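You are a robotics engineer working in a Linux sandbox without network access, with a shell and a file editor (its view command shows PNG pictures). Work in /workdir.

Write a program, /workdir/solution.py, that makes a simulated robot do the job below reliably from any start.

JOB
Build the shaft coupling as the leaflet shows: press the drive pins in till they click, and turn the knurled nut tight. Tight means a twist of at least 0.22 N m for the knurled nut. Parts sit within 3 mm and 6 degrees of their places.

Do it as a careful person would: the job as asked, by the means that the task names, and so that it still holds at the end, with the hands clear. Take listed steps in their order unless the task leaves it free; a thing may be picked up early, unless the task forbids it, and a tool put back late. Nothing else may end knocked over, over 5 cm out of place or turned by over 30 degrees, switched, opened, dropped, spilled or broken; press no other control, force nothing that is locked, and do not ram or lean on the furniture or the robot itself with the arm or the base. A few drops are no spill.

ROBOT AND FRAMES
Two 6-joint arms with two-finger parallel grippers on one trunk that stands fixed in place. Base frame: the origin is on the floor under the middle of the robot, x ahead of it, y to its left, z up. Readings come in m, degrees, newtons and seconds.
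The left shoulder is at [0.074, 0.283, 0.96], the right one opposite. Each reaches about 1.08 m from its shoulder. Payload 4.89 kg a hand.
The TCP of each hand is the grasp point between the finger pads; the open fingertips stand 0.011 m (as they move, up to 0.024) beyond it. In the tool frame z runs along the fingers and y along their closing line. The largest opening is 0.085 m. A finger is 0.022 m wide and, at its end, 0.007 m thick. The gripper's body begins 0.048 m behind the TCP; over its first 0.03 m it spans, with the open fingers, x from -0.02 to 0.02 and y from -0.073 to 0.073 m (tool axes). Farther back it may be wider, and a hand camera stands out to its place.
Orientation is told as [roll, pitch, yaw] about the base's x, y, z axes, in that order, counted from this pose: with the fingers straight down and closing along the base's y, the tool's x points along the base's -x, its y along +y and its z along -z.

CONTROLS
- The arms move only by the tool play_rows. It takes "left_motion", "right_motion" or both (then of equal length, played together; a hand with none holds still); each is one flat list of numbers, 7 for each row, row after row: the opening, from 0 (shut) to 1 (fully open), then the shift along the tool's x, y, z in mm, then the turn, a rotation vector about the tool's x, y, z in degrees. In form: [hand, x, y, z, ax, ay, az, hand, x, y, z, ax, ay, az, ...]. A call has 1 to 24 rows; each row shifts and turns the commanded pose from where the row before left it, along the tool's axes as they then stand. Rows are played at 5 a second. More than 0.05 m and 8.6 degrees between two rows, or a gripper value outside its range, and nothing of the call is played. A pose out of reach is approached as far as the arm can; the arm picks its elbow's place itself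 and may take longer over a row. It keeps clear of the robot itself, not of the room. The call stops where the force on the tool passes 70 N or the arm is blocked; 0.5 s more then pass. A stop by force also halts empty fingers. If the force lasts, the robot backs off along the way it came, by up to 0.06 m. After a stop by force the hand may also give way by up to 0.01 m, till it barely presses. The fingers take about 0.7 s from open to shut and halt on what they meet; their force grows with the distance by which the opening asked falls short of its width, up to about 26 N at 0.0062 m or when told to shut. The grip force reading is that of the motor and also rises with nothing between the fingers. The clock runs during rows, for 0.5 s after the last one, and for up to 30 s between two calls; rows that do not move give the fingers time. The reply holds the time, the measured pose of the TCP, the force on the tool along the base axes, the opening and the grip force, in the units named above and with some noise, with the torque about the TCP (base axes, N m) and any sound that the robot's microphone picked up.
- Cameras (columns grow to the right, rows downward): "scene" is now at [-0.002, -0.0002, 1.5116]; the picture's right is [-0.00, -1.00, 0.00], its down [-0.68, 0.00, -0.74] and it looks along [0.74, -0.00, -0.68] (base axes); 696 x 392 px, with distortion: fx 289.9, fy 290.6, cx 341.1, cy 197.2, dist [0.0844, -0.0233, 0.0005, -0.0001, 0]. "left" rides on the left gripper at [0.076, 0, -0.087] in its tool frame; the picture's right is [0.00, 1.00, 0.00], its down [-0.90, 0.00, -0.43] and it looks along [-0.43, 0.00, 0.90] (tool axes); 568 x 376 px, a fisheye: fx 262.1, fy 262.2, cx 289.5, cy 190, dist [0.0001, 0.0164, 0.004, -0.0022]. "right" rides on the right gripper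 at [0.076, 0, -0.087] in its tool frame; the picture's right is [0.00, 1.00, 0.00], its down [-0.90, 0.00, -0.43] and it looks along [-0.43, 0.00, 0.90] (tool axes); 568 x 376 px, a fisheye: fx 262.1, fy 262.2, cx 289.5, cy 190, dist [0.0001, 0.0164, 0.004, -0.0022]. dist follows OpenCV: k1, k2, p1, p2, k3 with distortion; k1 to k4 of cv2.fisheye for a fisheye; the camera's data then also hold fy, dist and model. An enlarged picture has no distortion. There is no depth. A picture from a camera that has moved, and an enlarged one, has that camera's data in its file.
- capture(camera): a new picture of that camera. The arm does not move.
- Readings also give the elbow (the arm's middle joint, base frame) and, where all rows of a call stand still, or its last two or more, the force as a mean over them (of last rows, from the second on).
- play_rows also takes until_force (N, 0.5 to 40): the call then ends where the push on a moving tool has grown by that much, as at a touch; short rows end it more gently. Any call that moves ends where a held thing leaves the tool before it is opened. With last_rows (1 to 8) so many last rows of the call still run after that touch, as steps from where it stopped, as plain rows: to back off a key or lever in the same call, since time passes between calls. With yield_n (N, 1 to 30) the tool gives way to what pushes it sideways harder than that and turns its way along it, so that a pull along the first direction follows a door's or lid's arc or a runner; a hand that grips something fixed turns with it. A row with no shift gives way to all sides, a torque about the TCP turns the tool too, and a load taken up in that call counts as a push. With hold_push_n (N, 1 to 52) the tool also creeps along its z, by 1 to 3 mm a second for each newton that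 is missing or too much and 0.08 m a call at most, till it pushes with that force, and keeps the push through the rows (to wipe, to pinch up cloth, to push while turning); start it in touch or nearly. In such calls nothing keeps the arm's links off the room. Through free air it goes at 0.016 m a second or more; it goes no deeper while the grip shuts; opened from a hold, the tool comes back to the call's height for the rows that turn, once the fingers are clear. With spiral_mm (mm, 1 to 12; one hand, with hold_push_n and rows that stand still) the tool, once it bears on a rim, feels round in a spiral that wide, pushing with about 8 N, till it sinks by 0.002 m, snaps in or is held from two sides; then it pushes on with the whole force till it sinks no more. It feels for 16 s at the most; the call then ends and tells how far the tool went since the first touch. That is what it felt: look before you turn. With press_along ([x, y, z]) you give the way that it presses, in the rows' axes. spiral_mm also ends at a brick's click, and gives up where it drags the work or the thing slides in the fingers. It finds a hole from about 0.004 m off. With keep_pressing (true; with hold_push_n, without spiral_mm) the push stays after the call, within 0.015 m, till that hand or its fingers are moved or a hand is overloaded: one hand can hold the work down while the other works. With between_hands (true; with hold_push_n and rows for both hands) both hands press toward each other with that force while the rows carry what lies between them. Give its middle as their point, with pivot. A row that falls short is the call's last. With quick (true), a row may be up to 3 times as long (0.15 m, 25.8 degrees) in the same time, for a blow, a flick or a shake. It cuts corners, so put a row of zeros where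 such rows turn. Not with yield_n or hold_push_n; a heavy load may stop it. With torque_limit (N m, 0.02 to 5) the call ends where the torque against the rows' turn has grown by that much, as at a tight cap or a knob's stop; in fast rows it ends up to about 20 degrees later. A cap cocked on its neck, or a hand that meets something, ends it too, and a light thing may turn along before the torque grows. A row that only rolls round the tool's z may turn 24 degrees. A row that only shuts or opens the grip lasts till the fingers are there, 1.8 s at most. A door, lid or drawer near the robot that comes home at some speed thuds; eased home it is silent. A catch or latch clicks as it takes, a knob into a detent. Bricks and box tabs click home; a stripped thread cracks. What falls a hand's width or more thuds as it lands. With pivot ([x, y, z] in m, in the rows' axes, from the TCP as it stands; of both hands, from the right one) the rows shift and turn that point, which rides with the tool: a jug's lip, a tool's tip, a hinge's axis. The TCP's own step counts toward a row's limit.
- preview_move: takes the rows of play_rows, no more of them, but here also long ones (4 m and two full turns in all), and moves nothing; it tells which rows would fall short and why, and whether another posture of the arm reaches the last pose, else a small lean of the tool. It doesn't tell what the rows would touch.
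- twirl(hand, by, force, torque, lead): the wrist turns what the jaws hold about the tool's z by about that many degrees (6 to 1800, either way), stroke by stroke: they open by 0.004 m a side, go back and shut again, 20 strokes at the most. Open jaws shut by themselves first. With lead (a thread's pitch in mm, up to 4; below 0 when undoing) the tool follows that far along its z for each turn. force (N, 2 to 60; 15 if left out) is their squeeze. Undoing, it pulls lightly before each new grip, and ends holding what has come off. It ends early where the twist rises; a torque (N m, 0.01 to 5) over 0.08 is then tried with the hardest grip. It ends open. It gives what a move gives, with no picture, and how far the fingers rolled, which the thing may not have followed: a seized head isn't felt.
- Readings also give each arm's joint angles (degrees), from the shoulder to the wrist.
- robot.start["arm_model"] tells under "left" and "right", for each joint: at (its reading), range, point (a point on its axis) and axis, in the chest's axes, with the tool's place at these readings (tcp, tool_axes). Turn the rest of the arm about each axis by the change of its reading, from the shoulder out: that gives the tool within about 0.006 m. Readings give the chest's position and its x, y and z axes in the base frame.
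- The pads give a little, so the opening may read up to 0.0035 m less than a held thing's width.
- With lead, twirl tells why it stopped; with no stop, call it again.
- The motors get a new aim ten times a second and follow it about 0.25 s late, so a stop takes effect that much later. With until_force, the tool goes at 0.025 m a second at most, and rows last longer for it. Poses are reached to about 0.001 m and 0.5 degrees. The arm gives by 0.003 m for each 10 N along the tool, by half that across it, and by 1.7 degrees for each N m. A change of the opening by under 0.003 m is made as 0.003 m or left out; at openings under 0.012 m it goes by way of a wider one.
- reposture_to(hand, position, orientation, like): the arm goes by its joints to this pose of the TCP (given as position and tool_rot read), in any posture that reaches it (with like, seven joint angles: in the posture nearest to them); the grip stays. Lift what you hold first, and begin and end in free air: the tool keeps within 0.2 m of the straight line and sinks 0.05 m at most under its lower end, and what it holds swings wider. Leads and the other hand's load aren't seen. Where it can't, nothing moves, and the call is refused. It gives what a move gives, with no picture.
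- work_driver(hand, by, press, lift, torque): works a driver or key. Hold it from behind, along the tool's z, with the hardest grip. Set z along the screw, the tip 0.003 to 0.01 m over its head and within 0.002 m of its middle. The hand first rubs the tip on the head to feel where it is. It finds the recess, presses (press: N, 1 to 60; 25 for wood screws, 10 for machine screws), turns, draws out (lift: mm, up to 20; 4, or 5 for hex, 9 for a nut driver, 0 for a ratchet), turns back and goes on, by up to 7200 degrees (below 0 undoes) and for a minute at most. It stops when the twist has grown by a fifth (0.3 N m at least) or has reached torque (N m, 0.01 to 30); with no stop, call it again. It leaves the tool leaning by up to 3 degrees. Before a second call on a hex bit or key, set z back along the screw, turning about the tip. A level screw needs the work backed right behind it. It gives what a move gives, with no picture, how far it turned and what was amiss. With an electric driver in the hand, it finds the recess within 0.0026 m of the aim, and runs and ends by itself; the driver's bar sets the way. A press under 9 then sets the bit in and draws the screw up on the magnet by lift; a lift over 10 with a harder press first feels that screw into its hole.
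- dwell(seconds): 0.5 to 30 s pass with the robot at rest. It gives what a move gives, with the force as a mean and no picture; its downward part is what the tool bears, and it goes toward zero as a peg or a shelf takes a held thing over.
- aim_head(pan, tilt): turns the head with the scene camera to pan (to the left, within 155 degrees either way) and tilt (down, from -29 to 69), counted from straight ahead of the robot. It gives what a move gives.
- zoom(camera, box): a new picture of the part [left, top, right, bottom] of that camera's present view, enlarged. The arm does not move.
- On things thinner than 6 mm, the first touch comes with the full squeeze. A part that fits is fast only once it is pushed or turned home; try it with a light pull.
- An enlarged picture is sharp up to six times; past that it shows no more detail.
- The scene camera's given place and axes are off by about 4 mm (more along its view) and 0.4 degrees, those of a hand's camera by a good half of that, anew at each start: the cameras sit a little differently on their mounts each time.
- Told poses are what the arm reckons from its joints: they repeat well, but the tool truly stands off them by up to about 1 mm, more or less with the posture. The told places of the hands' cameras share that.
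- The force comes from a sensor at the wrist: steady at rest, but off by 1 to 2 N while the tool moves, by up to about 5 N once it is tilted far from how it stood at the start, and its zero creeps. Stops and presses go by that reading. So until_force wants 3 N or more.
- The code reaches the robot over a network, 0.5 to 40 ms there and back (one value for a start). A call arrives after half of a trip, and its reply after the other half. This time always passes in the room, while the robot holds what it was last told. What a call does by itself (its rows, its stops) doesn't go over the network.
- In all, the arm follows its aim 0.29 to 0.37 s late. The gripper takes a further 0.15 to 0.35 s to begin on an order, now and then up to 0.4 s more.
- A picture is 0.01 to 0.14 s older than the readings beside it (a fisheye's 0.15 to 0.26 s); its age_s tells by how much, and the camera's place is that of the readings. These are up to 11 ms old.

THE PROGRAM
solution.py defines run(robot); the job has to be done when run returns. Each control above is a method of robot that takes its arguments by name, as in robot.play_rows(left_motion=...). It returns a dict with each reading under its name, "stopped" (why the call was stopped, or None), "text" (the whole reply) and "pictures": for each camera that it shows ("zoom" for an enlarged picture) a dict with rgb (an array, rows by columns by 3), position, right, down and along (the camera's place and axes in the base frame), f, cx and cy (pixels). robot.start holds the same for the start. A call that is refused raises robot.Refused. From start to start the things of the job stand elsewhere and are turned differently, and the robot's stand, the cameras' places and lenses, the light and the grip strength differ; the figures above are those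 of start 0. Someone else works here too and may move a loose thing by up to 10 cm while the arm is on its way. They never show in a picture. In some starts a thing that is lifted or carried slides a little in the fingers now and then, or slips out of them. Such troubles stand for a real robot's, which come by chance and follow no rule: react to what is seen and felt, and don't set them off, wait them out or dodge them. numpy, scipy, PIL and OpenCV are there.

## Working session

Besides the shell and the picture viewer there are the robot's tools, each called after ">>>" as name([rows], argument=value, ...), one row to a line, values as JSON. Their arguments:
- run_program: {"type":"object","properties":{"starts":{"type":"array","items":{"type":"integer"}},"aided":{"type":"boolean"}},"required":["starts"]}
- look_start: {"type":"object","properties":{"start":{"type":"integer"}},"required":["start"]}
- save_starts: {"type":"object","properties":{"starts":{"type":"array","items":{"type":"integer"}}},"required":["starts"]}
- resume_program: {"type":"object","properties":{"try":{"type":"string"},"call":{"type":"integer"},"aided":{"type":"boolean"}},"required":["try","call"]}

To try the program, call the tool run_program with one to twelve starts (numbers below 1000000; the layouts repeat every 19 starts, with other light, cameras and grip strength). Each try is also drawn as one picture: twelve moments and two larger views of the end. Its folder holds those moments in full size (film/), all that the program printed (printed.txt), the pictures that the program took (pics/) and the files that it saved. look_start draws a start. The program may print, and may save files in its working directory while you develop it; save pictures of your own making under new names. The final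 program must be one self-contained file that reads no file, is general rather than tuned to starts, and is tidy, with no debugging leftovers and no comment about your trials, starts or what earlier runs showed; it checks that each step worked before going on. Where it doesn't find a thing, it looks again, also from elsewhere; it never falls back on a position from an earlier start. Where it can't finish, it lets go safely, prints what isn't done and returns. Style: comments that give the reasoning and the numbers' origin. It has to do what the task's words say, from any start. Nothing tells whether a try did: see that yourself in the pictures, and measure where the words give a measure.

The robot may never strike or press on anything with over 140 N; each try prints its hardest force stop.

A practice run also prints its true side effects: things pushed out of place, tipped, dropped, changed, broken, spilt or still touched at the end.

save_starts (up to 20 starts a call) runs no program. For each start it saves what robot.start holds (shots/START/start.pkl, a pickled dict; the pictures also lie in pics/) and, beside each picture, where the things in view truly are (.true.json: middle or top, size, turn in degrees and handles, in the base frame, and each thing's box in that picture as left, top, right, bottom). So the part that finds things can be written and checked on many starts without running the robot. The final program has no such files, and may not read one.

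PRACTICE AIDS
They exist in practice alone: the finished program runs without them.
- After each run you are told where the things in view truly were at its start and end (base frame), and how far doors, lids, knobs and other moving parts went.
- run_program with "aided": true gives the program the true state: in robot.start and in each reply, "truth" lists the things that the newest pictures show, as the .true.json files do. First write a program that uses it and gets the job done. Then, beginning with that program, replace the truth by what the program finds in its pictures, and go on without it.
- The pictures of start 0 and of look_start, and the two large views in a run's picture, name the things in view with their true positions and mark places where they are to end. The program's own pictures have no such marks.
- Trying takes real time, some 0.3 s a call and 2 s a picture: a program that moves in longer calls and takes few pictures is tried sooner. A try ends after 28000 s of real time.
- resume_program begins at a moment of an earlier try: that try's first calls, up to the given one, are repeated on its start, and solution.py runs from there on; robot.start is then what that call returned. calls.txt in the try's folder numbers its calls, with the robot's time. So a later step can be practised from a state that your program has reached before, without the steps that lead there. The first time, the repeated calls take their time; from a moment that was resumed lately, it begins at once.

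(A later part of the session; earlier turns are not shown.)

View /workdir/runs/031_start423/film.png

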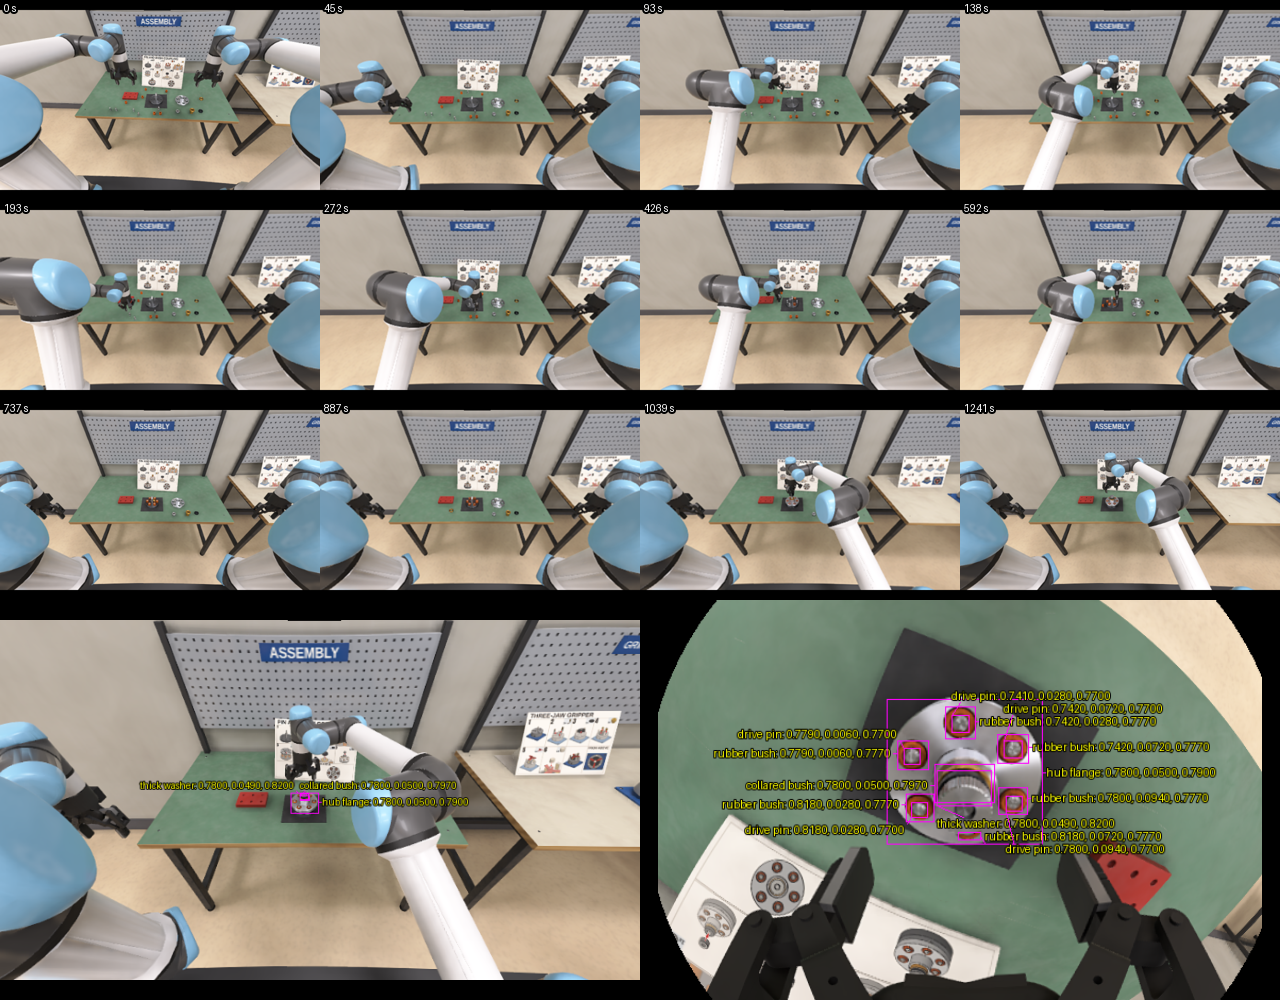

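```bash
cd /workdir && cat final.sh && ./final.sh && wc -l solution.py && awk 'length>120' solution.py; grep -n "dbg\|DEBUG\|dev_\|DEV\|open(\|pickle" solution.py; python3 -m pyflakes solution.py 2>&1 | head; cp -r src tmp/src_032; sed -n 1,420p solution.py
```

```text
#!/bin/bash
# builds the final solution.py: the sources without the lines that serve development
cd /workdir; cat src/[a-z]_*.py | grep -v '# DEV$' > solution.py; python3 -m py_compile solution.py
2072 solution.py
python3.13: No module named pyflakes
"""Builds the pin and bush coupling in the leaflet's order: six drive pins, six rubber bushes, the
spacer ring, the hub flange, the collared bush, the thick washer and the knurled nut.

All parts are turned parts, so each is known by its profile and is found by laying that profile's edges
on a picture's. The head's camera maps the bench. A hand's camera then measures each part three times:
before it is gripped, in the fingers just over its seat, and on its seat. A part that is not where it
should be at any of these looks is searched for and taken again.

Lengths are in metres and angles in degrees, unless a comment says mm. Poses are 4 x 4 matrices in the
robot's base frame.
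"""

import copy
import functools
import itertools
from collections import namedtuple

import cv2
import numpy as np
from scipy.optimize import least_squares
from scipy.spatial.transform import Rotation

MM = 1e-3
X, Y, Z = np.eye(3)
HANDS = ("left", "right")
FINGERS_DOWN = np.diag([-1.0, 1.0, -1.0])  # the tool's axes at roll = pitch = yaw = 0


class Unfinished(Exception):
    """The job cannot go on; the text says why."""


# ---------------------------------------------------------------- poses


def unit(v):
    return v / np.maximum(np.linalg.norm(v, axis=-1, keepdims=True), 1e-12)


def heading(degrees):
    return np.array([np.cos(np.radians(degrees)), np.sin(np.radians(degrees)), 0.0])


def azimuth(v):
    return np.degrees(np.arctan2(v[1], v[0]))


def wrap(degrees, period=360.0):
    return (degrees + period / 2) % period - period / 2


def rot(vector):
    """Rotation matrix of a rotation vector in degrees."""
    return cv2.Rodrigues(np.radians(np.asarray(vector, float)))[0]


def rotvec(R):
    return Rotation.from_matrix(R).as_rotvec(degrees=True)


def swing(a, b):
    """The shortest rotation from direction a to direction b."""
    axis = np.cross(a, b)
    return rot(unit(axis) * np.degrees(np.arctan2(np.linalg.norm(axis), a @ b)))


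def pose(p=(0, 0, 0), R=np.eye(3)):
    T = np.eye(4)
    T[:3, :3], T[:3, 3] = R, p
    return T


def inverse(T):
    return pose(-T[:3, :3].T @ T[:3, 3], T[:3, :3].T)


def apply(T, points):
    return points @ T[:3, :3].T + T[:3, 3]


def shifted(T, by):
    return pose(T[:3, 3] + by, T[:3, :3])


def turned(T, R, about):
    return pose(about + R @ (T[:3, 3] - about), R @ T[:3, :3])


def gap(a, b):
    """Level distance between two points."""
    return float(np.hypot(a[0] - b[0], a[1] - b[1]))


# ---------------------------------------------------------------- solids


class Box:
    def __init__(self, T, half):
        self.T, self.half = T, np.asarray(half, float)
        self.middle, self.radius = T[:3, 3], float(np.linalg.norm(self.half))

    @classmethod
    def between(cls, low, high):
        low, high = np.array(low) * MM, np.array(high) * MM
        return cls(pose((low + high) / 2), np.abs(high - low) / 2)

    def moved(self, T):
        return Box(T @ self.T, self.half)

    def distance(self, points):
        d = np.abs((points - self.middle) @ self.T[:3, :3]) - self.half
        return np.linalg.norm(np.maximum(d, 0), axis=-1) + np.minimum(d.max(-1), 0)

    def hides(self, points, eye):
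        start = (points - self.middle) @ self.T[:3, :3]
        way = (eye - points) @ self.T[:3, :3] + 1e-12
        a, b = (-self.half - start) / way, (self.half - start) / way
        enter, leave = np.minimum(a, b).max(1), np.maximum(a, b).min(1)
        return (enter < leave) & (leave > 0) & (enter < 1)

    def hulls(self, grow=0.0):
        return [apply(self.T, np.array(list(itertools.product((-1, 1), repeat=3))) * (self.half + grow))]

    def skin(self, spacing):
        grid = np.stack(np.meshgrid(*[np.linspace(-h, h, int(2 * h / spacing) + 2) for h in self.half]), -1)
        grid = grid.reshape(-1, 3)
        return apply(self.T, grid[(np.abs(grid) > self.half - 1e-9).any(1)])


def circle(radius, z, n, x=0.0, y=0.0):
    """Points on a level circle, and its tangents there."""
    a = np.linspace(0, 2 * np.pi, n, endpoint=False)
    return (np.c_[x + radius * np.cos(a), y + radius * np.sin(a), np.full(n, z)],
            np.c_[-np.sin(a), np.cos(a), np.zeros(n)])


HOLE_CIRCLE = 44 * MM  # radius on which the base's and the hub's six holes lie


class Shape:
    """A turned part. Each profile lists (height, radius) in mm from the foot up: the outside,
    the bore, and the mouths of the six holes."""

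    def __init__(self, outer, bore=(), holes=()):
        self.outer, self.bore, self.holes = (np.reshape(p, (-1, 2)) * MM for p in (outer, bore, holes))
        self.foot, self.top = self.outer[0, 0], self.outer[-1, 0]
        self.radius = self.outer[:, 1].max()
        self.walls = [(z0, z1, r0) for (z0, r0), (z1, r1) in zip(self.outer, self.outer[1:]) if r0 == r1]
        # For distances the part is a stack of drums that take in the chamfers at their ends.
        self.drums = [(max(self.foot, z0 - c0), min(self.top, z1 + c1), r) for z0, z1, r in self.walls
                      for c0, c1 in [(self._chamfer(z0, r, -1), self._chamfer(z1, r, 1))]]
        # Every corner of a profile is a circular edge between two faces.
        lines = [(np.zeros(3), self.outer, 1), (np.zeros(3), self.bore, -1)]
        lines += [(HOLE_CIRCLE * heading(60 * k), self.holes, -1) for k in range(6)]
        edges = []
        for centre, profile, way in lines:
            steps = unit(np.diff(profile, axis=0))
            first = (0, way) if profile is self.holes else (-1, 0)
            faces = [first, *(way * np.c_[-steps[:, 1], steps[:, 0]]), (1, 0)]  # their normals, as (up, outward)
            for k, (z, r) in enumerate(profile):
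                outward, tangents = circle(1, 0, int(np.clip(r / (0.18 * MM), 28, 100)))
                edges.append((centre + r * outward + z * Z, tangents,
                              np.stack([up * Z + out * outward for up, out in faces[k:k + 2]], 1)))
        self.points, self.tangents, self.faces = (np.concatenate(e) for e in zip(*edges))
        self.skin = np.vstack([circle(r, z, int(8 + r / MM))[0] for z0, z1, r in self.drums
                               for z in np.linspace(z0, z1, int((z1 - z0) / (8 * MM)) + 2)])

    def _chamfer(self, z, r, way):
        k = int(np.flatnonzero((self.outer[:, 0] == z) & (self.outer[:, 1] == r))[0]) + way
        return abs(self.outer[k, 0] - z) if 0 <= k < len(self.outer) else 0.0

    def contains(self, points):
        """Which points lie in the material, by more than a hair."""
        hair = 0.04 * MM
        r, z = np.hypot(points[..., 0], points[..., 1]), points[..., 2]
        heights = self.outer[:, 0] + 1e-9 * np.arange(len(self.outer))
        limit = np.minimum(*(np.interp(z + d, heights, self.outer[:, 1], 0, 0) for d in (-hair, hair)))
        inside = r < limit - hair
        if len(self.bore):
            inside &= r > np.interp(z, *self.bore.T) + hair
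        if len(self.holes):
            a = np.radians(wrap(np.degrees(np.arctan2(points[..., 1], points[..., 0])), 60))
            inside &= np.hypot(r * np.cos(a) - HOLE_CIRCLE, r * np.sin(a)) > np.interp(z, *self.holes.T) + hair
        return inside

    def edges(self, eye):
        """Points and tangents of all circular edges and of the walls' outlines as seen from eye,
        and which of them are contours: there the surface turns out of sight."""
        points, tangents = [self.points], [self.tangents]
        for z0, z1, r in self.walls:
            if np.hypot(*eye[:2]) > r:
                # Seen nearly end on, a wall's outline is short in the picture and counts for little.
                z = np.linspace(z0, z1, 2 + int((z1 - z0) / MM * np.hypot(*unit(eye)[:2])))
                for side in (-1, 1):
                    a = azimuth(eye) + side * np.degrees(np.arccos(r / np.hypot(*eye[:2])))
                    points.append(r * heading(a) + z[:, None] * Z)
                    tangents.append(np.tile(Z, (len(z), 1)))
        contour = np.ones(sum(map(len, points)), bool)
        contour[:len(self.points)] = (self.faces * (eye - self.points)[:, None]).sum(2).prod(1) < 0
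        return np.vstack(points), np.vstack(tangents), contour


def ring(radius, height, chamfer, bore, lead):
    return Shape([(0, radius - chamfer), (chamfer, radius), (height - chamfer, radius), (height, radius - chamfer)],
                 [(0, bore + lead), (lead, bore), (height - lead, bore), (height, bore + lead)])


# The parts' profiles, measured in enlarged pictures of the hand cameras. The base's heights
# count from the face of its flange.
SHAPES = {
    "base": Shape([(-18, 61), (-17, 62), (-1, 62), (0, 61), (0, 10), (50, 10), (52, 8), (52, 6), (71.5, 6),
                   (72.5, 5), (75, 5)], holes=[(-0.8, 5.3), (0, 6.1)]),
    "drive pin": Shape([(0, 4), (1, 5), (12, 5), (12, 7.6), (12.4, 8), (15.6, 8), (16, 7.6), (16, 6), (38, 6),
                        (40, 4)]),
    "rubber bush": ring(11, 22, 1.5, 6.3, 1),
    "spacer ring": ring(19, 10, 0.6, 10.3, 1),
    "hub flange": Shape([(0, 61.4), (0.6, 62), (11.4, 62), (12, 61.4), (12, 25), (13, 24), (35, 24), (36, 23)],
                        [(0, 15.8), (1.5, 14.3), (35.2, 14.3), (36, 15.1)], [(11.4, 11.5), (12, 12.1)]),
    "collared bush": Shape([(0, 13), (1, 14), (30, 14), (30, 19.4), (30.6, 20), (37.4, 20), (38, 19.4)],
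                           [(0, 11.5), (1.2, 10.3), (37.4, 10.3), (38, 10.9)]),
    "thick washer": ring(18, 9, 0.6, 6.4, 1),
    "knurled nut": ring(16.7, 16, 1.1, 6.2, 0.6),
}


class Part:
    """A turned part at a pose whose z runs from its foot to its top. A perched part rests on or
    against something else, not flat on the bench; a cramped one has no room for the usual grip."""

    def __init__(self, kind, T, perched=False):
        self.kind, self.shape, self.T = kind, SHAPES[kind], T
        self.perched = self.cramped = perched
        self.radius = float(np.hypot(self.shape.radius, (self.shape.top - self.shape.foot) / 2))

    @property
    def foot(self):
        return self.T[:3, 3]

    @property
    def axis(self):
        return self.T[:3, 2]

    @property
    def middle(self):
        return self.foot + self.axis * (self.shape.foot + self.shape.top) / 2

    def moved(self, T):
        return Part(self.kind, T @ self.T, self.perched)

    def flipped(self):
        """The part in the same place, with its top where its foot was."""
        return Part(self.kind, self.T @ pose(self.shape.top * Z, rot(180 * X)), self.perched)

    def is_like(self, other):
        return self.kind == other.kind and gap(self.middle, other.middle) < 0.012 and abs(self.axis @ other.axis) > 0.95

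    def skin(self):
        return apply(self.T, self.shape.skin)

    def lowest(self):
        return self.foot[2] + min(z * self.axis[2] - r * np.hypot(*self.axis[:2]) for z, r in self.shape.outer)

    def hulls(self, grow=0.0):
        return [apply(self.T, np.vstack([circle(r + grow, z, 24)[0] for z in (z0 - grow, z1 + grow)]))
                for z0, z1, r in self.shape.drums]

    def distance(self, points):
        local = (points - self.foot) @ self.T[:3, :3]
        r, z = np.hypot(local[..., 0], local[..., 1]), local[..., 2]
        best = np.inf
        for z0, z1, radius in self.shape.drums:
            a, b = r - radius, np.maximum(z0 - z, z - z1)
            best = np.minimum(best, np.hypot(np.maximum(a, 0), np.maximum(b, 0)) + np.minimum(np.maximum(a, b), 0))
        return best

    def hides(self, points, eye):
        """Walks each line of sight through the part's bounding sphere, finely at first."""
        way = unit(eye - points)
        along = ((self.middle - points) * way).sum(1)
        reach2 = self.radius ** 2 - ((self.middle - points) ** 2).sum(1) + along ** 2
        reach = np.sqrt(np.maximum(reach2, 0))
        near = (reach2 > 0) & (along + reach > 0)
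        t0, t1 = np.maximum(along - reach, 0)[near, None], (along + reach)[near, None]
        t = t0 + (t1 - t0) * np.linspace(0.03, 1, 36) ** 2
        walk = points[near, None] + way[near, None] * t[..., None]
        hidden = np.zeros(len(points), bool)
        hidden[near] = self.shape.contains((walk - self.foot) @ self.T[:3, :3]).any(1)
        return hidden


def is_threaded_on(part, thing):
    """Whether the part has entered the thing's bore or one of its holes, which distance() takes for solid."""
    if not isinstance(thing, Part) or part.axis @ thing.axis < 0.985:
        return False
    holes = [HOLE_CIRCLE * heading(60 * k) for k in range(6) if len(thing.shape.holes)]
    return any(gap(part.foot, mouth) < 4 * MM for mouth in apply(thing.T, np.array([np.zeros(3), *holes])))


def distances(points, things, most):
    """The least distance from the points to each of the things, up to most."""
    low, high = points.min(0), points.max(0)
    return [min(most, thing.distance(points).min())
            if np.linalg.norm(thing.middle - np.clip(thing.middle, low, high)) < thing.radius + most else most
            for thing in things]


def clearance(points, things, most=0.05):
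    return min([most, *distances(points, things, most)])


# ---------------------------------------------------------------- the hand

FULL_OPENING = 0.085


def tip_reach(opening):
    """How far the fingertips stand beyond the TCP: they swing on links of 57.5 mm, which gives
    the 11 mm (open) to 24 mm that the manual names."""
    return np.sqrt(0.0575 ** 2 - (opening / 2 - 0.0057) ** 2) - 0.033


def hand_boxes(opening):
    """The gripper in its tool frame (mm; from the manual, and from side views of the hand)."""
    w, tip = opening / 2 / MM, tip_reach(opening) / MM

    def link(y0, z0, y1, z1, half_width):
        R = rot(X * -np.degrees(np.arctan2(y1 - y0, z1 - z0)))
        return Box(pose(np.array([0, y0 + y1, z0 + z1]) / 2 * MM, R),
                   np.array([half_width, 6, np.hypot(y1 - y0, z1 - z0) / 2]) * MM)

    finger = [Box.between((-11, w, tip - 37.5), (11, w + 7, tip)),  # pad
              Box.between((-7.5, w + 7, tip - 40), (7.5, w + 13.5, tip - 6)),  # its backing
              Box.between((-13.5, w + 1, tip - 57), (13.5, w + 31, tip - 39)),  # knuckle
              link(13, -82, w + 6, tip - 52, 19.5), link(61, -84, w + 25, tip - 51, 13.5)]
    body = [Box.between((-18, -25, -70), (18, 25, -48)), Box.between((-18, -62, -100), (18, 62, -66)),
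            Box.between((-52, -16, -120), (-30, 16, -82)),  # plug housing
            Box(pose(np.array([82, 0, -98]) * MM, rot(Y * -25.5)), np.array([17, 17, 17]) * MM),  # camera
            Box.between((35, -6, -120), (72, 6, -98))]  # its bracket
    return finger + [box.moved(pose(R=rot(Z * 180))) for box in finger] + body


OPEN_HAND = hand_boxes(FULL_OPENING)


class HandModel:
    """Point clouds of the gripper's surface, kept by opening to the millimetre."""

    clouds = {}

    @classmethod
    def points(cls, opening):
        key = round(opening / MM)
        if key not in cls.clouds:
            boxes = hand_boxes(key * MM)
            fine = [box.skin(6 * MM) for k, box in enumerate(boxes) if k in (0, 1, 5, 6)]
            coarse = [box.skin(13 * MM) for k, box in enumerate(boxes) if k not in (0, 1, 5, 6)]
            barrel = [circle(38 * MM, z * MM, 16)[0] for z in range(-98, -243, -16)]
            cls.clouds[key] = np.vstack(fine), np.vstack(coarse + barrel)
        return cls.clouds[key]


class Kinematics:
    """Closed-form joints of one arm, in the posture in which the arms stand: elbow up, wrist
    behind the hand. The lengths come from the robot's own arm model."""

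    def __init__(self, start, hand):
        model = start["arm_model"][hand]
        point, axis = np.array(model["point"]), np.array(model["axis"])
        self.root = point[0] + start["chest position"]
        self.side = -np.sign(axis[0][2])  # the two arms mirror each other
        self.limits = np.array(model["range"])[[0, 1, 3, 4, 5, 6]]
        across = axis[1]
        self.upper = np.linalg.norm(np.cross(point[3] - point[1], across))
        self.fore = np.linalg.norm(np.cross(point[4] - point[3], across))
        self.offset = (point[5] - point[0]) @ across
        self.elbow_offset = (point[4] - point[0]) @ across
        self.wrist = abs((point[6] - point[5]) @ axis[5])
        self.hand = abs((np.array(model["tcp"]) - point[5]) @ axis[6])

    def solve(self, T, margin=1.0):
        """(joint angles, centres of the wrist's and forearm's housings), or None. With margin 1
        the elbow stays bent by 16 degrees and every joint 8 degrees off its stops."""
        z = T[:3, 2]
        wrist = T[:3, 3] - self.hand * z
        d = wrist - self.root
        if np.hypot(d[0], d[1]) < 0.25:
            return None
        plane = azimuth(d) - np.degrees(np.arcsin(self.offset / np.hypot(d[0], d[1])))
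        out, across = heading(plane), heading(plane + 90)
        if abs(z @ across) > 0.9:  # too near the wrist's singular posture
            return None
        link = unit(np.cross(z, across))
        r, h = (d - self.wrist * link) @ out, (d - self.wrist * link)[2]
        cos_elbow = (r * r + h * h - self.upper ** 2 - self.fore ** 2) / (2 * self.upper * self.fore)
        if cos_elbow > np.cos(np.radians(16 * margin)):
            return None
        elbow = np.arccos(max(cos_elbow, -1))
        shoulder = np.arctan2(r, h) - np.arctan2(self.fore * np.sin(elbow), self.upper + self.fore * cos_elbow)
        q = np.degrees([-self.side * np.radians(plane), shoulder, elbow,
                        shoulder + elbow + np.arctan2(link[2], link @ out),
                        np.pi / 2 + self.side * np.arcsin(z @ across),
                        self.side * np.arctan2(np.cross(link, T[:3, 0]) @ z, -link @ T[:3, 0])])
        if (q < self.limits[:, 0] + 8 * margin).any() or (q > self.limits[:, 1] - 8 * margin).any():
            return None
        first = wrist - self.wrist * link
        beside = first + (self.elbow_offset - self.offset) * across
        if q[4] > 100:  # the wrist folds the hand back beside its own housing, of some 65 mm radius
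            housing = apply(inverse(T), np.linspace(first, beside + 0.06 * unit(beside - first), 8))
            if clearance(housing, OPEN_HAND, 0.1) < 0.095:
                return None
        bend = self.root + self.elbow_offset * across + self.upper * (np.sin(shoulder) * out + np.cos(shoulder) * Z)
        return q, np.vstack([wrist, first, (first + beside) / 2, np.linspace(beside, bend, 5)])


# ---------------------------------------------------------------- pictures


def sample(image, pixels):
    """Bilinear look-up of an image at pixels (..., 2)."""
    flat = np.ascontiguousarray(pixels.reshape(-1, pixels.shape[-2], 2), np.float32)
```

>>> run_program(starts=[500,501,502,503,504,505,506,507,508,509,510,511])

```text
start 500: the program ran to its end; ended at 923 s after 448 calls; force stops 0; side effects: none; picture: runs/032_start500/film.png
truly, at the start (base frame, m): rubber bush middle [0.859, 0.454, 0.751], turned -87.0 degrees; rubber bush middle [0.731, 0.017, 0.751], turned 134.0 degrees; rubber bush middle [1.024, 0.055, 0.751], turned 167.0 degrees; rubber bush middle [0.941, 0.411, 0.751], turned -101.0 degrees; rubber bush middle [0.717, 0.08, 0.751], turned -97.0 degrees; rubber bush middle [0.729, 0.261, 0.751], turned 159.0 degrees; spacer ring middle [0.893, -0.273, 0.745], turned 72.0 degrees; hub flange middle [0.918, -0.157, 0.758], turned -101.0 degrees; collared bush middle [0.758, -0.074, 0.759], turned 179.0 degrees; thick washer middle [0.748, -0.324, 0.744], turned -178.0 degrees; drive pin middle [1.031, -0.026, 0.76], turned 132.0 degrees; drive pin middle [0.901, 0.422, 0.76], turned 3.0 degrees; drive pin middle [1.028, 0.307, 0.76], turned -154.0 degrees; drive pin middle [0.774, 0.207, 0.76], turned 40.0 degrees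; drive pin middle [0.72, 0.158, 0.76], turned 21.0 degrees; drive pin middle [0.737, 0.351, 0.76], turned -146.0 degrees
truly, at the end (base frame, m): rubber bush middle [0.842, 0.028, 0.777], turned 164.0 degrees; rubber bush middle [0.918, 0.028, 0.777], turned 89.0 degrees; rubber bush middle [0.842, 0.072, 0.777], turned 156.0 degrees; rubber bush middle [0.88, 0.094, 0.777], turned -121.0 degrees; rubber bush middle [0.918, 0.072, 0.777], turned 171.0 degrees; rubber bush middle [0.88, 0.006, 0.777], turned 172.0 degrees; spacer ring middle [0.88, 0.05, 0.767], turned 54.0 degrees; hub flange middle [0.88, 0.05, 0.79], turned -90.0 degrees; collared bush middle [0.88, 0.05, 0.797], turned -167.0 degrees; thick washer middle [0.88, 0.05, 0.82], turned -161.0 degrees; drive pin middle [0.842, 0.028, 0.77], turned 177.0 degrees; drive pin middle [0.88, 0.094, 0.77], turned -72.0 degrees; drive pin middle [0.842, 0.072, 0.77], turned -169.0 degrees; drive pin middle [0.918, 0.072, 0.77], turned 115.0 degrees; drive pin middle [0.918, 0.028, 0.77], turned -9.0 degrees; drive pin middle [0.88, 0.006, 0.77], turned -160.0 degrees
A rubber bush is not where it was seen; looking round.
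The coupling is built, and its nut has been turned to 0.33 N m.

start 501: the program ran to its end; ended at 877 s after 432 calls; force stops 0; side effects: none; picture: runs/032_start501/film.png
truly, at the start (base frame, m): rubber bush middle [0.592, 0.111, 0.751], turned -92.0 degrees; rubber bush middle [0.648, 0.063, 0.751], turned -56.0 degrees; rubber bush middle [0.702, 0.089, 0.751], turned 11.0 degrees; rubber bush middle [0.707, 0.163, 0.751], turned 75.0 degrees; rubber bush middle [0.958, -0.051, 0.751], turned 142.0 degrees; rubber bush middle [0.84, 0.359, 0.751], turned 11.0 degrees; spacer ring middle [0.614, -0.147, 0.745], turned 114.0 degrees; hub flange middle [0.891, -0.237, 0.758], turned -166.0 degrees; collared bush middle [0.661, -0.212, 0.759], turned 18.0 degrees; thick washer middle [0.644, -0.469, 0.744], turned -6.0 degrees; drive pin middle [0.829, 0.097, 0.76], turned -53.0 degrees; drive pin middle [0.747, 0.294, 0.76], turned -91.0 degrees; drive pin middle [0.62, 0.244, 0.76], turned 165.0 degrees; drive pin middle [0.914, 0.155, 0.76], turned 60.0 degrees; drive pin middle [0.744, 0.092, 0.76], turned -122.0 degrees; drive pin middle [0.956, 0.238, 0.76], turned -81.0 degrees
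truly, at the end (base frame, m): rubber bush middle [0.78, -0.094, 0.777], turned -78.0 degrees; rubber bush middle [0.818, -0.073, 0.777], turned -21.0 degrees; rubber bush middle [0.818, -0.029, 0.777], turned 88.0 degrees; rubber bush middle [0.78, -0.006, 0.777], turned 7.0 degrees; rubber bush middle [0.742, -0.072, 0.777], turned 142.0 degrees; rubber bush middle [0.742, -0.029, 0.777], turned -3.0 degrees; spacer ring middle [0.78, -0.05, 0.767], turned 82.0 degrees; hub flange middle [0.78, -0.05, 0.79], turned -150.0 degrees; collared bush middle [0.78, -0.05, 0.797], turned 32.0 degrees; thick washer middle [0.78, -0.05, 0.82], turned 23.0 degrees; drive pin middle [0.78, -0.094, 0.77], turned -8.0 degrees; drive pin middle [0.78, -0.006, 0.77], turned -120.0 degrees; drive pin middle [0.742, -0.028, 0.77], turned 180.0 degrees; drive pin middle [0.818, -0.028, 0.77], turned 61.0 degrees; drive pin middle [0.818, -0.072, 0.77], turned 178.0 degrees; drive pin middle [0.742, -0.072, 0.77], turned -51.0 degrees
The coupling is built, and its nut has been turned to 0.33 N m.

start 502: the program ran to its end; ended at 911 s after 457 calls; force stops 0; side effects: none; picture: runs/032_start502/film.png
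truly, at the start (base frame, m): rubber bush middle [0.664, 0.319, 0.751], turned -45.0 degrees; rubber bush middle [0.647, 0.368, 0.751], turned 134.0 degrees; rubber bush middle [0.637, 0.155, 0.751], turned 89.0 degrees; rubber bush middle [0.712, 0.31, 0.751], turned 100.0 degrees; rubber bush middle [0.748, 0.518, 0.751], turned 83.0 degrees; rubber bush middle [0.67, 0.429, 0.751], turned -22.0 degrees; spacer ring middle [0.639, 0.001, 0.745], turned 92.0 degrees; hub flange middle [0.843, -0.177, 0.758], turned -86.0 degrees; collared bush middle [0.675, -0.273, 0.759], turned 39.0 degrees; thick washer middle [0.818, -0.057, 0.744], turned -62.0 degrees; drive pin middle [0.693, 0.263, 0.76], turned 135.0 degrees; drive pin middle [0.738, 0.184, 0.764], turned 167.0 degrees; drive pin middle [0.952, 0.357, 0.76], turned -66.0 degrees; drive pin middle [0.892, 0.226, 0.76], turned -97.0 degrees; drive pin middle [0.609, 0.24, 0.76], turned 21.0 degrees; drive pin middle [0.624, 0.064, 0.76], turned 111.0 degrees
truly, at the end (base frame, m): rubber bush middle [0.818, 0.078, 0.777], turned 1.0 degrees; rubber bush middle [0.78, 0.056, 0.777], turned 120.0 degrees; rubber bush middle [0.818, 0.122, 0.777], turned 89.0 degrees; rubber bush middle [0.742, 0.122, 0.777], turned 85.0 degrees; rubber bush middle [0.742, 0.078, 0.777], turned 30.0 degrees; rubber bush middle [0.78, 0.144, 0.777], turned -41.0 degrees; spacer ring middle [0.78, 0.1, 0.767], turned 44.0 degrees; hub flange middle [0.78, 0.1, 0.79], turned -30.0 degrees; collared bush middle [0.78, 0.1, 0.797], turned 69.0 degrees; thick washer middle [0.78, 0.1, 0.82], turned -47.0 degrees; drive pin middle [0.818, 0.078, 0.77], turned 120.0 degrees; drive pin middle [0.742, 0.078, 0.77], turned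 106.0 degrees; drive pin middle [0.742, 0.122, 0.77], turned -81.0 degrees; drive pin middle [0.78, 0.144, 0.77], turned -111.0 degrees; drive pin middle [0.78, 0.056, 0.77], turned -24.0 degrees; drive pin middle [0.818, 0.122, 0.77], turned 111.0 degrees
The coupling is built, and its nut has been turned to 0.33 N m.

start 503: the program ran to its end; ended at 911 s after 453 calls; force stops 0; side effects: none; picture: runs/032_start503/film.png
truly, at the start (base frame, m): rubber bush middle [0.646, 0.357, 0.751], turned -166.0 degrees; rubber bush middle [0.788, 0.131, 0.751], turned -137.0 degrees; rubber bush middle [0.693, 0.133, 0.751], turned 138.0 degrees; rubber bush middle [0.798, 0.426, 0.751], turned 113.0 degrees; rubber bush middle [0.705, 0.339, 0.751], turned -5.0 degrees; rubber bush middle [0.737, 0.296, 0.751], turned 142.0 degrees; spacer ring middle [0.672, -0.159, 0.745], turned 134.0 degrees; hub flange middle [0.706, -0.422, 0.758], turned 79.0 degrees; collared bush middle [0.638, 0.037, 0.759], turned -141.0 degrees; thick washer middle [0.811, -0.212, 0.744], turned -10.0 degrees; drive pin middle [0.888, 0.122, 0.76], turned -55.0 degrees; drive pin middle [0.721, 0.221, 0.76], turned 77.0 degrees; drive pin middle [0.939, 0.246, 0.76], turned 133.0 degrees; drive pin middle [0.838, 0.129, 0.76], turned -106.0 degrees; drive pin middle [0.927, 0.035, 0.76], turned 167.0 degrees; drive pin middle [0.753, 0.185, 0.76], turned -73.0 degrees
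truly, at the end (base frame, m): rubber bush middle [0.742, -0.022, 0.777], turned 164.0 degrees; rubber bush middle [0.819, -0.022, 0.777], turned -149.0 degrees; rubber bush middle [0.742, 0.022, 0.777], turned 138.0 degrees; rubber bush middle [0.818, 0.022, 0.777], turned 92.0 degrees; rubber bush middle [0.78, 0.044, 0.777], turned 20.0 degrees; rubber bush middle [0.78, -0.044, 0.777], turned 123.0 degrees; spacer ring middle [0.78, 0.0, 0.767], turned 135.0 degrees; hub flange middle [0.78, 0.0, 0.79], turned 90.0 degrees; collared bush middle [0.78, 0.0, 0.797], turned -138.0 degrees; thick washer middle [0.78, 0.0, 0.82], turned 4.0 degrees; drive pin middle [0.818, 0.022, 0.77], turned -53.0 degrees; drive pin middle [0.78, -0.044, 0.77], turned 31.0 degrees; drive pin middle [0.742, 0.022, 0.77], turned 119.0 degrees; drive pin middle [0.742, -0.022, 0.77], turned -62.0 degrees; drive pin middle [0.78, 0.044, 0.77], turned 167.0 degrees; drive pin middle [0.818, -0.022, 0.77], turned -75.0 degrees
The coupling is built, and its nut has been turned to 0.33 N m.

start 504: the program ran to its end; ended at 1208 s after 548 calls; force stops 0; side effects: none; picture: runs/032_start504/film.png
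truly, at the start (base frame, m): rubber bush middle [0.894, 0.088, 0.751], turned 102.0 degrees; rubber bush middle [0.623, -0.047, 0.751], turned 50.0 degrees; rubber bush middle [0.767, 0.295, 0.751], turned 154.0 degrees; rubber bush middle [0.641, 0.144, 0.751], turned 76.0 degrees; rubber bush middle [0.793, 0.381, 0.751], turned 128.0 degrees; rubber bush middle [0.968, 0.134, 0.751], turned 34.0 degrees; spacer ring middle [0.848, -0.414, 0.745], turned -8.0 degrees; hub flange middle [0.883, -0.255, 0.758], turned 180.0 degrees; collared bush middle [0.638, -0.106, 0.759], turned -142.0 degrees; thick washer middle [0.691, -0.255, 0.744], turned -43.0 degrees; drive pin middle [0.828, 0.307, 0.747], turned -154.0 degrees; drive pin middle [0.784, 0.09, 0.76], turned 69.0 degrees; drive pin middle [0.701, 0.241, 0.76], turned -131.0 degrees; drive pin middle [0.726, 0.097, 0.76], turned 10.0 degrees; drive pin middle [0.948, -0.024, 0.76], turned 176.0 degrees; drive pin middle [0.924, -0.069, 0.76], turned -37.0 degrees
truly, at the end (base frame, m): rubber bush middle [0.819, -0.072, 0.777], turned 52.0 degrees; rubber bush middle [0.781, -0.094, 0.777], turned 20.0 degrees; rubber bush middle [0.742, -0.072, 0.777], turned -127.0 degrees; rubber bush middle [0.819, -0.028, 0.777], turned 52.0 degrees; rubber bush middle [0.743, -0.028, 0.777], turned 105.0 degrees; rubber bush middle [0.781, -0.006, 0.777], turned 50.0 degrees; spacer ring middle [0.781, -0.05, 0.767], turned 26.0 degrees; hub flange middle [0.78, -0.05, 0.79], turned -150.0 degrees; collared bush middle [0.78, -0.05, 0.797], turned -148.0 degrees; thick washer middle [0.78, -0.05, 0.82], turned -28.0 degrees; drive pin middle [0.742, -0.072, 0.77], turned 29.0 degrees; drive pin middle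 [0.818, -0.072, 0.77], turned 129.0 degrees; drive pin middle [0.78, -0.006, 0.77], turned -151.0 degrees; drive pin middle [0.818, -0.028, 0.77], turned -50.0 degrees; drive pin middle [0.78, -0.094, 0.77], turned -169.0 degrees; drive pin middle [0.742, -0.028, 0.77], turned -85.0 degrees
A spacer ring has left the fingers; looking for it.
A hub flange has left the fingers; looking for it.
A collared bush is not where it was seen; looking round.
The coupling is built, and its nut has been turned to 0.33 N m.

start 505: the program ran to its end; ended at 932 s after 473 calls; force stops 0; side effects: none; picture: runs/032_start505/film.png
truly, at the start (base frame, m): rubber bush middle [0.645, 0.161, 0.751], turned 48.0 degrees; rubber bush middle [0.846, 0.25, 0.751], turned -111.0 degrees; rubber bush middle [1.024, 0.352, 0.751], turned -8.0 degrees; rubber bush middle [0.976, 0.332, 0.751], turned -54.0 degrees; rubber bush middle [0.685, 0.094, 0.751], turned 101.0 degrees; rubber bush middle [0.692, 0.396, 0.751], turned -178.0 degrees; spacer ring middle [0.786, -0.044, 0.745], turned -22.0 degrees; hub flange middle [0.927, -0.118, 0.758], turned -22.0 degrees; collared bush middle [0.999, 0.111, 0.759], turned -114.0 degrees; thick washer middle [0.664, -0.151, 0.744], turned -11.0 degrees; drive pin middle [0.747, 0.376, 0.76], turned 108.0 degrees; drive pin middle [0.723, 0.239, 0.76], turned -8.0 degrees; drive pin middle [0.688, 0.168, 0.76], turned 128.0 degrees; drive pin middle [0.782, 0.281, 0.76], turned -6.0 degrees; drive pin middle [0.704, 0.326, 0.76], turned -38.0 degrees; drive pin middle [0.919, 0.516, 0.76], turned -68.0 degrees
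truly, at the end (base frame, m): rubber bush middle [0.792, 0.078, 0.777], turned -5.0 degrees; rubber bush middle [0.83, 0.144, 0.777], turned -128.0 degrees; rubber bush middle [0.792, 0.122, 0.777], turned -26.0 degrees; rubber bush middle [0.868, 0.078, 0.777], turned -101.0 degrees; rubber bush middle [0.868, 0.122, 0.777], turned 78.0 degrees; rubber bush middle [0.83, 0.056, 0.777], turned 97.0 degrees; spacer ring middle [0.83, 0.1, 0.767], turned 11.0 degrees; hub flange middle [0.83, 0.1, 0.79], turned -29.0 degrees; collared bush middle [0.83, 0.1, 0.797], turned -108.0 degrees; thick washer middle [0.83, 0.1, 0.82], turned 4.0 degrees; drive pin middle [0.83, 0.056, 0.77], turned 65.0 degrees; drive pin middle [0.868, 0.122, 0.77], turned 37.0 degrees; drive pin middle [0.792, 0.078, 0.77], turned 128.0 degrees; drive pin middle [0.868, 0.078, 0.77], turned 9.0 degrees; drive pin middle [0.83, 0.144, 0.77], turned -63.0 degrees; drive pin middle [0.792, 0.122, 0.77], turned -81.0 degrees
The fingers have not got hold of the rubber bush; trying anew.
A spacer ring is not where it was seen; looking round.
The coupling is built, and its nut has been turned to 0.33 N m.

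start 506: the program ran to its end; ended at 885 s after 412 calls; force stops 0; side effects: none; picture: runs/032_start506/film.png
truly, at the start (base frame, m): rubber bush middle [0.664, 0.245, 0.751], turned 91.0 degrees; rubber bush middle [0.814, 0.249, 0.751], turned -179.0 degrees; rubber bush middle [0.946, 0.088, 0.751], turned -76.0 degrees; rubber bush middle [0.958, 0.205, 0.751], turned 29.0 degrees; rubber bush middle [0.781, 0.457, 0.751], turned 155.0 degrees; rubber bush middle [0.963, 0.442, 0.751], turned -82.0 degrees; spacer ring middle [0.691, 0.165, 0.745], turned -15.0 degrees; hub flange middle [0.883, -0.096, 0.758], turned -130.0 degrees; collared bush middle [0.793, -0.304, 0.759], turned 138.0 degrees; thick washer middle [0.884, -0.308, 0.744], turned -161.0 degrees; drive pin middle [0.723, 0.41, 0.76], turned 105.0 degrees; drive pin middle [0.951, 0.248, 0.76], turned -128.0 degrees; drive pin middle [0.79, 0.335, 0.76], turned -170.0 degrees; drive pin middle [0.99, 0.163, 0.76], turned -62.0 degrees; drive pin middle [0.824, 0.502, 0.76], turned -76.0 degrees; drive pin middle [0.694, 0.093, 0.747], turned -112.0 degrees
truly, at the end (base frame, m): rubber bush middle [0.868, 0.078, 0.777], turned 95.0 degrees; rubber bush middle [0.83, 0.144, 0.777], turned -177.0 degrees; rubber bush middle [0.868, 0.122, 0.777], turned -134.0 degrees; rubber bush middle [0.792, 0.122, 0.777], turned 18.0 degrees; rubber bush middle [0.792, 0.078, 0.777], turned 112.0 degrees; rubber bush middle [0.83, 0.056, 0.777], turned -53.0 degrees; spacer ring middle [0.83, 0.1, 0.767], turned -45.0 degrees; hub flange middle [0.83, 0.1, 0.79], turned -150.0 degrees; collared bush middle [0.83, 0.1, 0.797], turned 166.0 degrees; thick washer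 middle [0.83, 0.1, 0.82], turned -131.0 degrees; drive pin middle [0.792, 0.078, 0.77], turned 90.0 degrees; drive pin middle [0.868, 0.078, 0.77], turned 127.0 degrees; drive pin middle [0.83, 0.144, 0.77], turned -125.0 degrees; drive pin middle [0.792, 0.122, 0.77], turned -62.0 degrees; drive pin middle [0.868, 0.122, 0.77], turned -76.0 degrees; drive pin middle [0.83, 0.056, 0.77], turned -86.0 degrees
The coupling is built, and its nut has been turned to 0.33 N m.

start 507: the program ran to its end; ended at 1014 s after 493 calls; force stops 0; side effects: none; picture: runs/032_start507/film.png
truly, at the start (base frame, m): rubber bush middle [0.64, 0.165, 0.751], turned -60.0 degrees; rubber bush middle [0.688, 0.115, 0.751], turned -146.0 degrees; rubber bush middle [0.945, 0.261, 0.751], turned 87.0 degrees; rubber bush middle [0.912, -0.058, 0.751], turned -58.0 degrees; rubber bush middle [0.937, -0.002, 0.751], turned -106.0 degrees; rubber bush middle [0.607, 0.252, 0.751], turned 110.0 degrees; spacer ring middle [0.635, -0.096, 0.745], turned -41.0 degrees; hub flange middle [0.708, -0.272, 0.758], turned 140.0 degrees; collared bush middle [0.853, -0.238, 0.759], turned 74.0 degrees; thick washer middle [0.759, -0.514, 0.744], turned 62.0 degrees; drive pin middle [0.747, 0.162, 0.76], turned 78.0 degrees; drive pin middle [0.866, 0.092, 0.76], turned 154.0 degrees; drive pin middle [0.703, 0.158, 0.76], turned 62.0 degrees; drive pin middle [0.679, 0.343, 0.76], turned -136.0 degrees; drive pin middle [0.687, 0.248, 0.76], turned -120.0 degrees; drive pin middle [0.621, 0.011, 0.76], turned 118.0 degrees
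truly, at the end (base frame, m): rubber bush middle [0.818, -0.028, 0.777], turned -135.0 degrees; rubber bush middle [0.818, -0.072, 0.777], turned -119.0 degrees; rubber bush middle [0.742, -0.028, 0.777], turned 74.0 degrees; rubber bush middle [0.78, -0.094, 0.777], turned -1.0 degrees; rubber bush middle [0.742, -0.072, 0.777], turned -106.0 degrees; rubber bush middle [0.78, -0.006, 0.777], turned 175.0 degrees; spacer ring middle [0.78, -0.05, 0.767], turned -21.0 degrees; hub flange middle [0.78, -0.05, 0.79], turned 149.0 degrees; collared bush middle [0.78, -0.05, 0.797], turned 81.0 degrees; thick washer middle [0.78, -0.05, 0.82], turned 91.0 degrees; drive pin middle [0.78, -0.006, 0.77], turned 109.0 degrees; drive pin middle [0.818, -0.028, 0.77], turned 124.0 degrees; drive pin middle [0.818, -0.072, 0.77], turned 4.0 degrees; drive pin middle [0.742, -0.028, 0.77], turned -147.0 degrees; drive pin middle [0.742, -0.072, 0.77], turned 145.0 degrees; drive pin middle [0.78, -0.094, 0.77], turned 148.0 degrees
A drive pin has left the fingers; looking for it.
A drive pin has left the fingers; looking for it.
A collared bush has left the fingers; looking for it.
The coupling is built, and its nut has been turned to 0.33 N m.

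start 508: the program ran to its end; ended at 921 s after 458 calls; force stops 0; side effects: none; picture: runs/032_start508/film.png
truly, at the start (base frame, m): rubber bush middle [0.83, 0.316, 0.751], turned -100.0 degrees; rubber bush middle [0.77, 0.221, 0.751], turned 125.0 degrees; rubber bush middle [0.691, 0.053, 0.751], turned -178.0 degrees; rubber bush middle [0.675, 0.25, 0.751], turned 66.0 degrees; rubber bush middle [1.013, 0.224, 0.751], turned -16.0 degrees; rubber bush middle [0.991, 0.002, 0.751], turned 76.0 degrees; spacer ring middle [0.782, 0.153, 0.745], turned -27.0 degrees; hub flange middle [0.909, -0.345, 0.758], turned 151.0 degrees; collared bush middle [0.855, -0.203, 0.759], turned 160.0 degrees; thick washer middle [0.697, -0.303, 0.744], turned -16.0 degrees; drive pin middle [0.723, -0.008, 0.76], turned -36.0 degrees; drive pin middle [0.984, 0.183, 0.76], turned 129.0 degrees; drive pin middle [0.759, 0.31, 0.76], turned -162.0 degrees; drive pin middle [0.667, 0.187, 0.76], turned 166.0 degrees; drive pin middle [0.686, 0.008, 0.76], turned -85.0 degrees; drive pin middle [0.81, 0.09, 0.76], turned 34.0 degrees
truly, at the end (base frame, m): rubber bush middle [0.792, -0.028, 0.777], turned -128.0 degrees; rubber bush middle [0.868, -0.072, 0.777], turned 168.0 degrees; rubber bush middle [0.868, -0.028, 0.777], turned 126.0 degrees; rubber bush middle [0.83, -0.094, 0.777], turned 93.0 degrees; rubber bush middle [0.83, -0.006, 0.777], turned -72.0 degrees; rubber bush middle [0.792, -0.072, 0.777], turned 67.0 degrees; spacer ring middle [0.83, -0.05, 0.767], turned -22.0 degrees; hub flange middle [0.83, -0.049, 0.79], turned 150.0 degrees; collared bush middle [0.83, -0.05, 0.797], turned 175.0 degrees; thick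 washer middle [0.83, -0.05, 0.82], turned -1.0 degrees; drive pin middle [0.868, -0.028, 0.77], turned -124.0 degrees; drive pin middle [0.792, -0.028, 0.77], turned 114.0 degrees; drive pin middle [0.83, -0.006, 0.77], turned 138.0 degrees; drive pin middle [0.792, -0.072, 0.77], turned 90.0 degrees; drive pin middle [0.868, -0.072, 0.77], turned -56.0 degrees; drive pin middle [0.83, -0.094, 0.77], turned 33.0 degrees
A rubber bush is not where it was seen; looking round.
The fingers have not got hold of the rubber bush; trying anew.
The coupling is built, and its nut has been turned to 0.33 N m.

start 509: the program ran to its end; ended at 854 s after 400 calls; force stops 0; side effects: none; picture: runs/032_start509/film.png
truly, at the start (base frame, m): rubber bush middle [0.677, 0.11, 0.751], turned 140.0 degrees; rubber bush middle [0.699, 0.171, 0.751], turned 19.0 degrees; rubber bush middle [0.802, 0.234, 0.751], turned 4.0 degrees; rubber bush middle [0.953, 0.113, 0.751], turned -143.0 degrees; rubber bush middle [1.083, 0.21, 0.751], turned 157.0 degrees; rubber bush middle [1.042, 0.155, 0.751], turned 87.0 degrees; spacer ring middle [0.733, -0.313, 0.745], turned 104.0 degrees; hub flange middle [0.885, -0.362, 0.758], turned 127.0 degrees; collared bush middle [0.956, -0.112, 0.759], turned 76.0 degrees; thick washer middle [0.754, -0.429, 0.744], turned 66.0 degrees; drive pin middle [0.753, 0.23, 0.76], turned 139.0 degrees; drive pin middle [0.785, 0.147, 0.76], turned 65.0 degrees; drive pin middle [0.806, -0.14, 0.748], turned -9.0 degrees; drive pin middle [0.798, 0.304, 0.76], turned -88.0 degrees; drive pin middle [0.834, 0.358, 0.76], turned -89.0 degrees; drive pin middle [0.714, 0.419, 0.76], turned 55.0 degrees
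truly, at the end (base frame, m): rubber bush middle [0.868, -0.022, 0.777], turned 143.0 degrees; rubber bush middle [0.83, -0.044, 0.777], turned 34.0 degrees; rubber bush middle [0.792, 0.022, 0.777], turned -22.0 degrees; rubber bush middle [0.868, 0.022, 0.777], turned -127.0 degrees; rubber bush middle [0.83, 0.044, 0.777], turned 112.0 degrees; rubber bush middle [0.792, -0.022, 0.777], turned 97.0 degrees; spacer ring middle [0.83, 0.0, 0.767], turned 89.0 degrees; hub flange middle [0.83, 0.0, 0.79], turned 151.0 degrees; collared bush middle [0.83, 0.0, 0.797], turned 91.0 degrees; thick washer middle [0.83, 0.0, 0.82], turned 96.0 degrees; drive pin middle [0.868, 0.022, 0.77], turned 94.0 degrees; drive pin middle [0.868, -0.022, 0.77], turned 141.0 degrees; drive pin middle [0.792, 0.022, 0.77], turned 99.0 degrees; drive pin middle [0.83, -0.044, 0.77], turned -88.0 degrees; drive pin middle [0.792, -0.022, 0.77], turned -179.0 degrees; drive pin middle [0.83, 0.044, 0.77], turned 10.0 degrees
The coupling is built, and its nut has been turned to 0.33 N m.

start 510: the program ran to its end; ended at 860 s after 393 calls; force stops 0; side effects: none; picture: runs/032_start510/film.png
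truly, at the start (base frame, m): rubber bush middle [0.726, 0.357, 0.751], turned -33.0 degrees; rubber bush middle [0.666, 0.175, 0.751], turned -28.0 degrees; rubber bush middle [0.648, 0.004, 0.751], turned -44.0 degrees; rubber bush middle [0.651, 0.355, 0.751], turned 66.0 degrees; rubber bush middle [0.652, 0.055, 0.751], turned -97.0 degrees; rubber bush middle [0.926, 0.118, 0.751], turned -154.0 degrees; spacer ring middle [0.716, -0.217, 0.745], turned 112.0 degrees; hub flange middle [0.868, -0.262, 0.758], turned 78.0 degrees; collared bush middle [0.634, -0.066, 0.759], turned -170.0 degrees; thick washer middle [0.735, -0.286, 0.744], turned 56.0 degrees; drive pin middle [0.919, 0.228, 0.76], turned 99.0 degrees; drive pin middle [0.943, 0.075, 0.76], turned 155.0 degrees; drive pin middle [0.844, -0.091, 0.764], turned 25.0 degrees; drive pin middle [0.82, 0.376, 0.76], turned -174.0 degrees; drive pin middle [0.725, 0.217, 0.76], turned -30.0 degrees; drive pin middle [0.799, 0.155, 0.76], turned 6.0 degrees
truly, at the end (base frame, m): rubber bush middle [0.78, -0.044, 0.777], turned -98.0 degrees; rubber bush middle [0.818, 0.022, 0.777], turned 82.0 degrees; rubber bush middle [0.818, -0.022, 0.777], turned -74.0 degrees; rubber bush middle [0.78, 0.044, 0.777], turned 8.0 degrees; rubber bush middle [0.742, -0.022, 0.777], turned -83.0 degrees; rubber bush middle [0.742, 0.022, 0.777], turned -165.0 degrees; spacer ring middle [0.78, 0.0, 0.767], turned 98.0 degrees; hub flange middle [0.78, 0.0, 0.79], turned 90.0 degrees; collared bush middle [0.78, 0.0, 0.797], turned -170.0 degrees; thick washer middle [0.78, 0.0, 0.82], turned 71.0 degrees; drive pin middle [0.78, -0.044, 0.77], turned 53.0 degrees; drive pin middle [0.78, 0.044, 0.77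], turned 155.0 degrees; drive pin middle [0.818, -0.022, 0.77], turned 99.0 degrees; drive pin middle [0.742, 0.022, 0.77], turned 155.0 degrees; drive pin middle [0.742, -0.022, 0.77], turned -106.0 degrees; drive pin middle [0.818, 0.022, 0.77], turned -10.0 degrees
The coupling is built, and its nut has been turned to 0.33 N m.

start 511: the program ran to its end; ended at 909 s after 422 calls; force stops 0; side effects: none; picture: runs/032_start511/film.png
truly, at the start (base frame, m): rubber bush middle [0.672, 0.096, 0.751], turned -62.0 degrees; rubber bush middle [0.748, 0.252, 0.751], turned -11.0 degrees; rubber bush middle [0.968, 0.0, 0.751], turned -149.0 degrees; rubber bush middle [0.737, 0.111, 0.751], turned 17.0 degrees; rubber bush middle [0.683, 0.013, 0.751], turned 106.0 degrees; rubber bush middle [1.007, 0.055, 0.751], turned -176.0 degrees; spacer ring middle [0.791, -0.417, 0.745], turned -20.0 degrees; hub flange middle [0.84, -0.25, 0.758], turned -30.0 degrees; collared bush middle [0.702, -0.171, 0.759], turned 118.0 degrees; thick washer middle [0.744, -0.484, 0.744], turned -74.0 degrees; drive pin middle [0.875, 0.079, 0.76], turned 30.0 degrees; drive pin middle [1.079, 0.241, 0.76], turned -86.0 degrees; drive pin middle [0.712, 0.166, 0.76], turned 132.0 degrees; drive pin middle [0.787, 0.075, 0.76], turned 167.0 degrees; drive pin middle [0.706, 0.323, 0.76], turned 113.0 degrees; drive pin middle [0.775, -0.138, 0.764], turned 56.0 degrees
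truly, at the end (base frame, m): rubber bush middle [0.868, -0.071, 0.777], turned -45.0 degrees; rubber bush middle [0.83, -0.006, 0.777], turned -30.0 degrees; rubber bush middle [0.792, -0.072, 0.777], turned -67.0 degrees; rubber bush middle [0.83, -0.093, 0.777], turned 43.0 degrees; rubber bush middle [0.868, -0.027, 0.777], turned -15.0 degrees; rubber bush middle [0.792, -0.027, 0.777], turned 169.0 degrees; spacer ring middle [0.83, -0.049, 0.767], turned 44.0 degrees; hub flange middle [0.83, -0.05, 0.79], turned -30.0 degrees; collared bush middle [0.83, -0.05, 0.797], turned 121.0 degrees; thick washer middle [0.83, -0.05, 0.82], turned -43.0 degrees; drive pin middle [0.868, -0.028, 0.77], turned 0.0 degrees; drive pin middle [0.792, -0.028, 0.77], turned -131.0 degrees; drive pin middle [0.792, -0.072, 0.77], turned 73.0 degrees; drive pin middle [0.83, -0.094, 0.77], turned -179.0 degrees; drive pin middle [0.83, -0.006, 0.77], turned 83.0 degrees; drive pin middle [0.868, -0.072, 0.77], turned 116.0 degrees
The coupling is built, and its nut has been turned to 0.33 N m.
```

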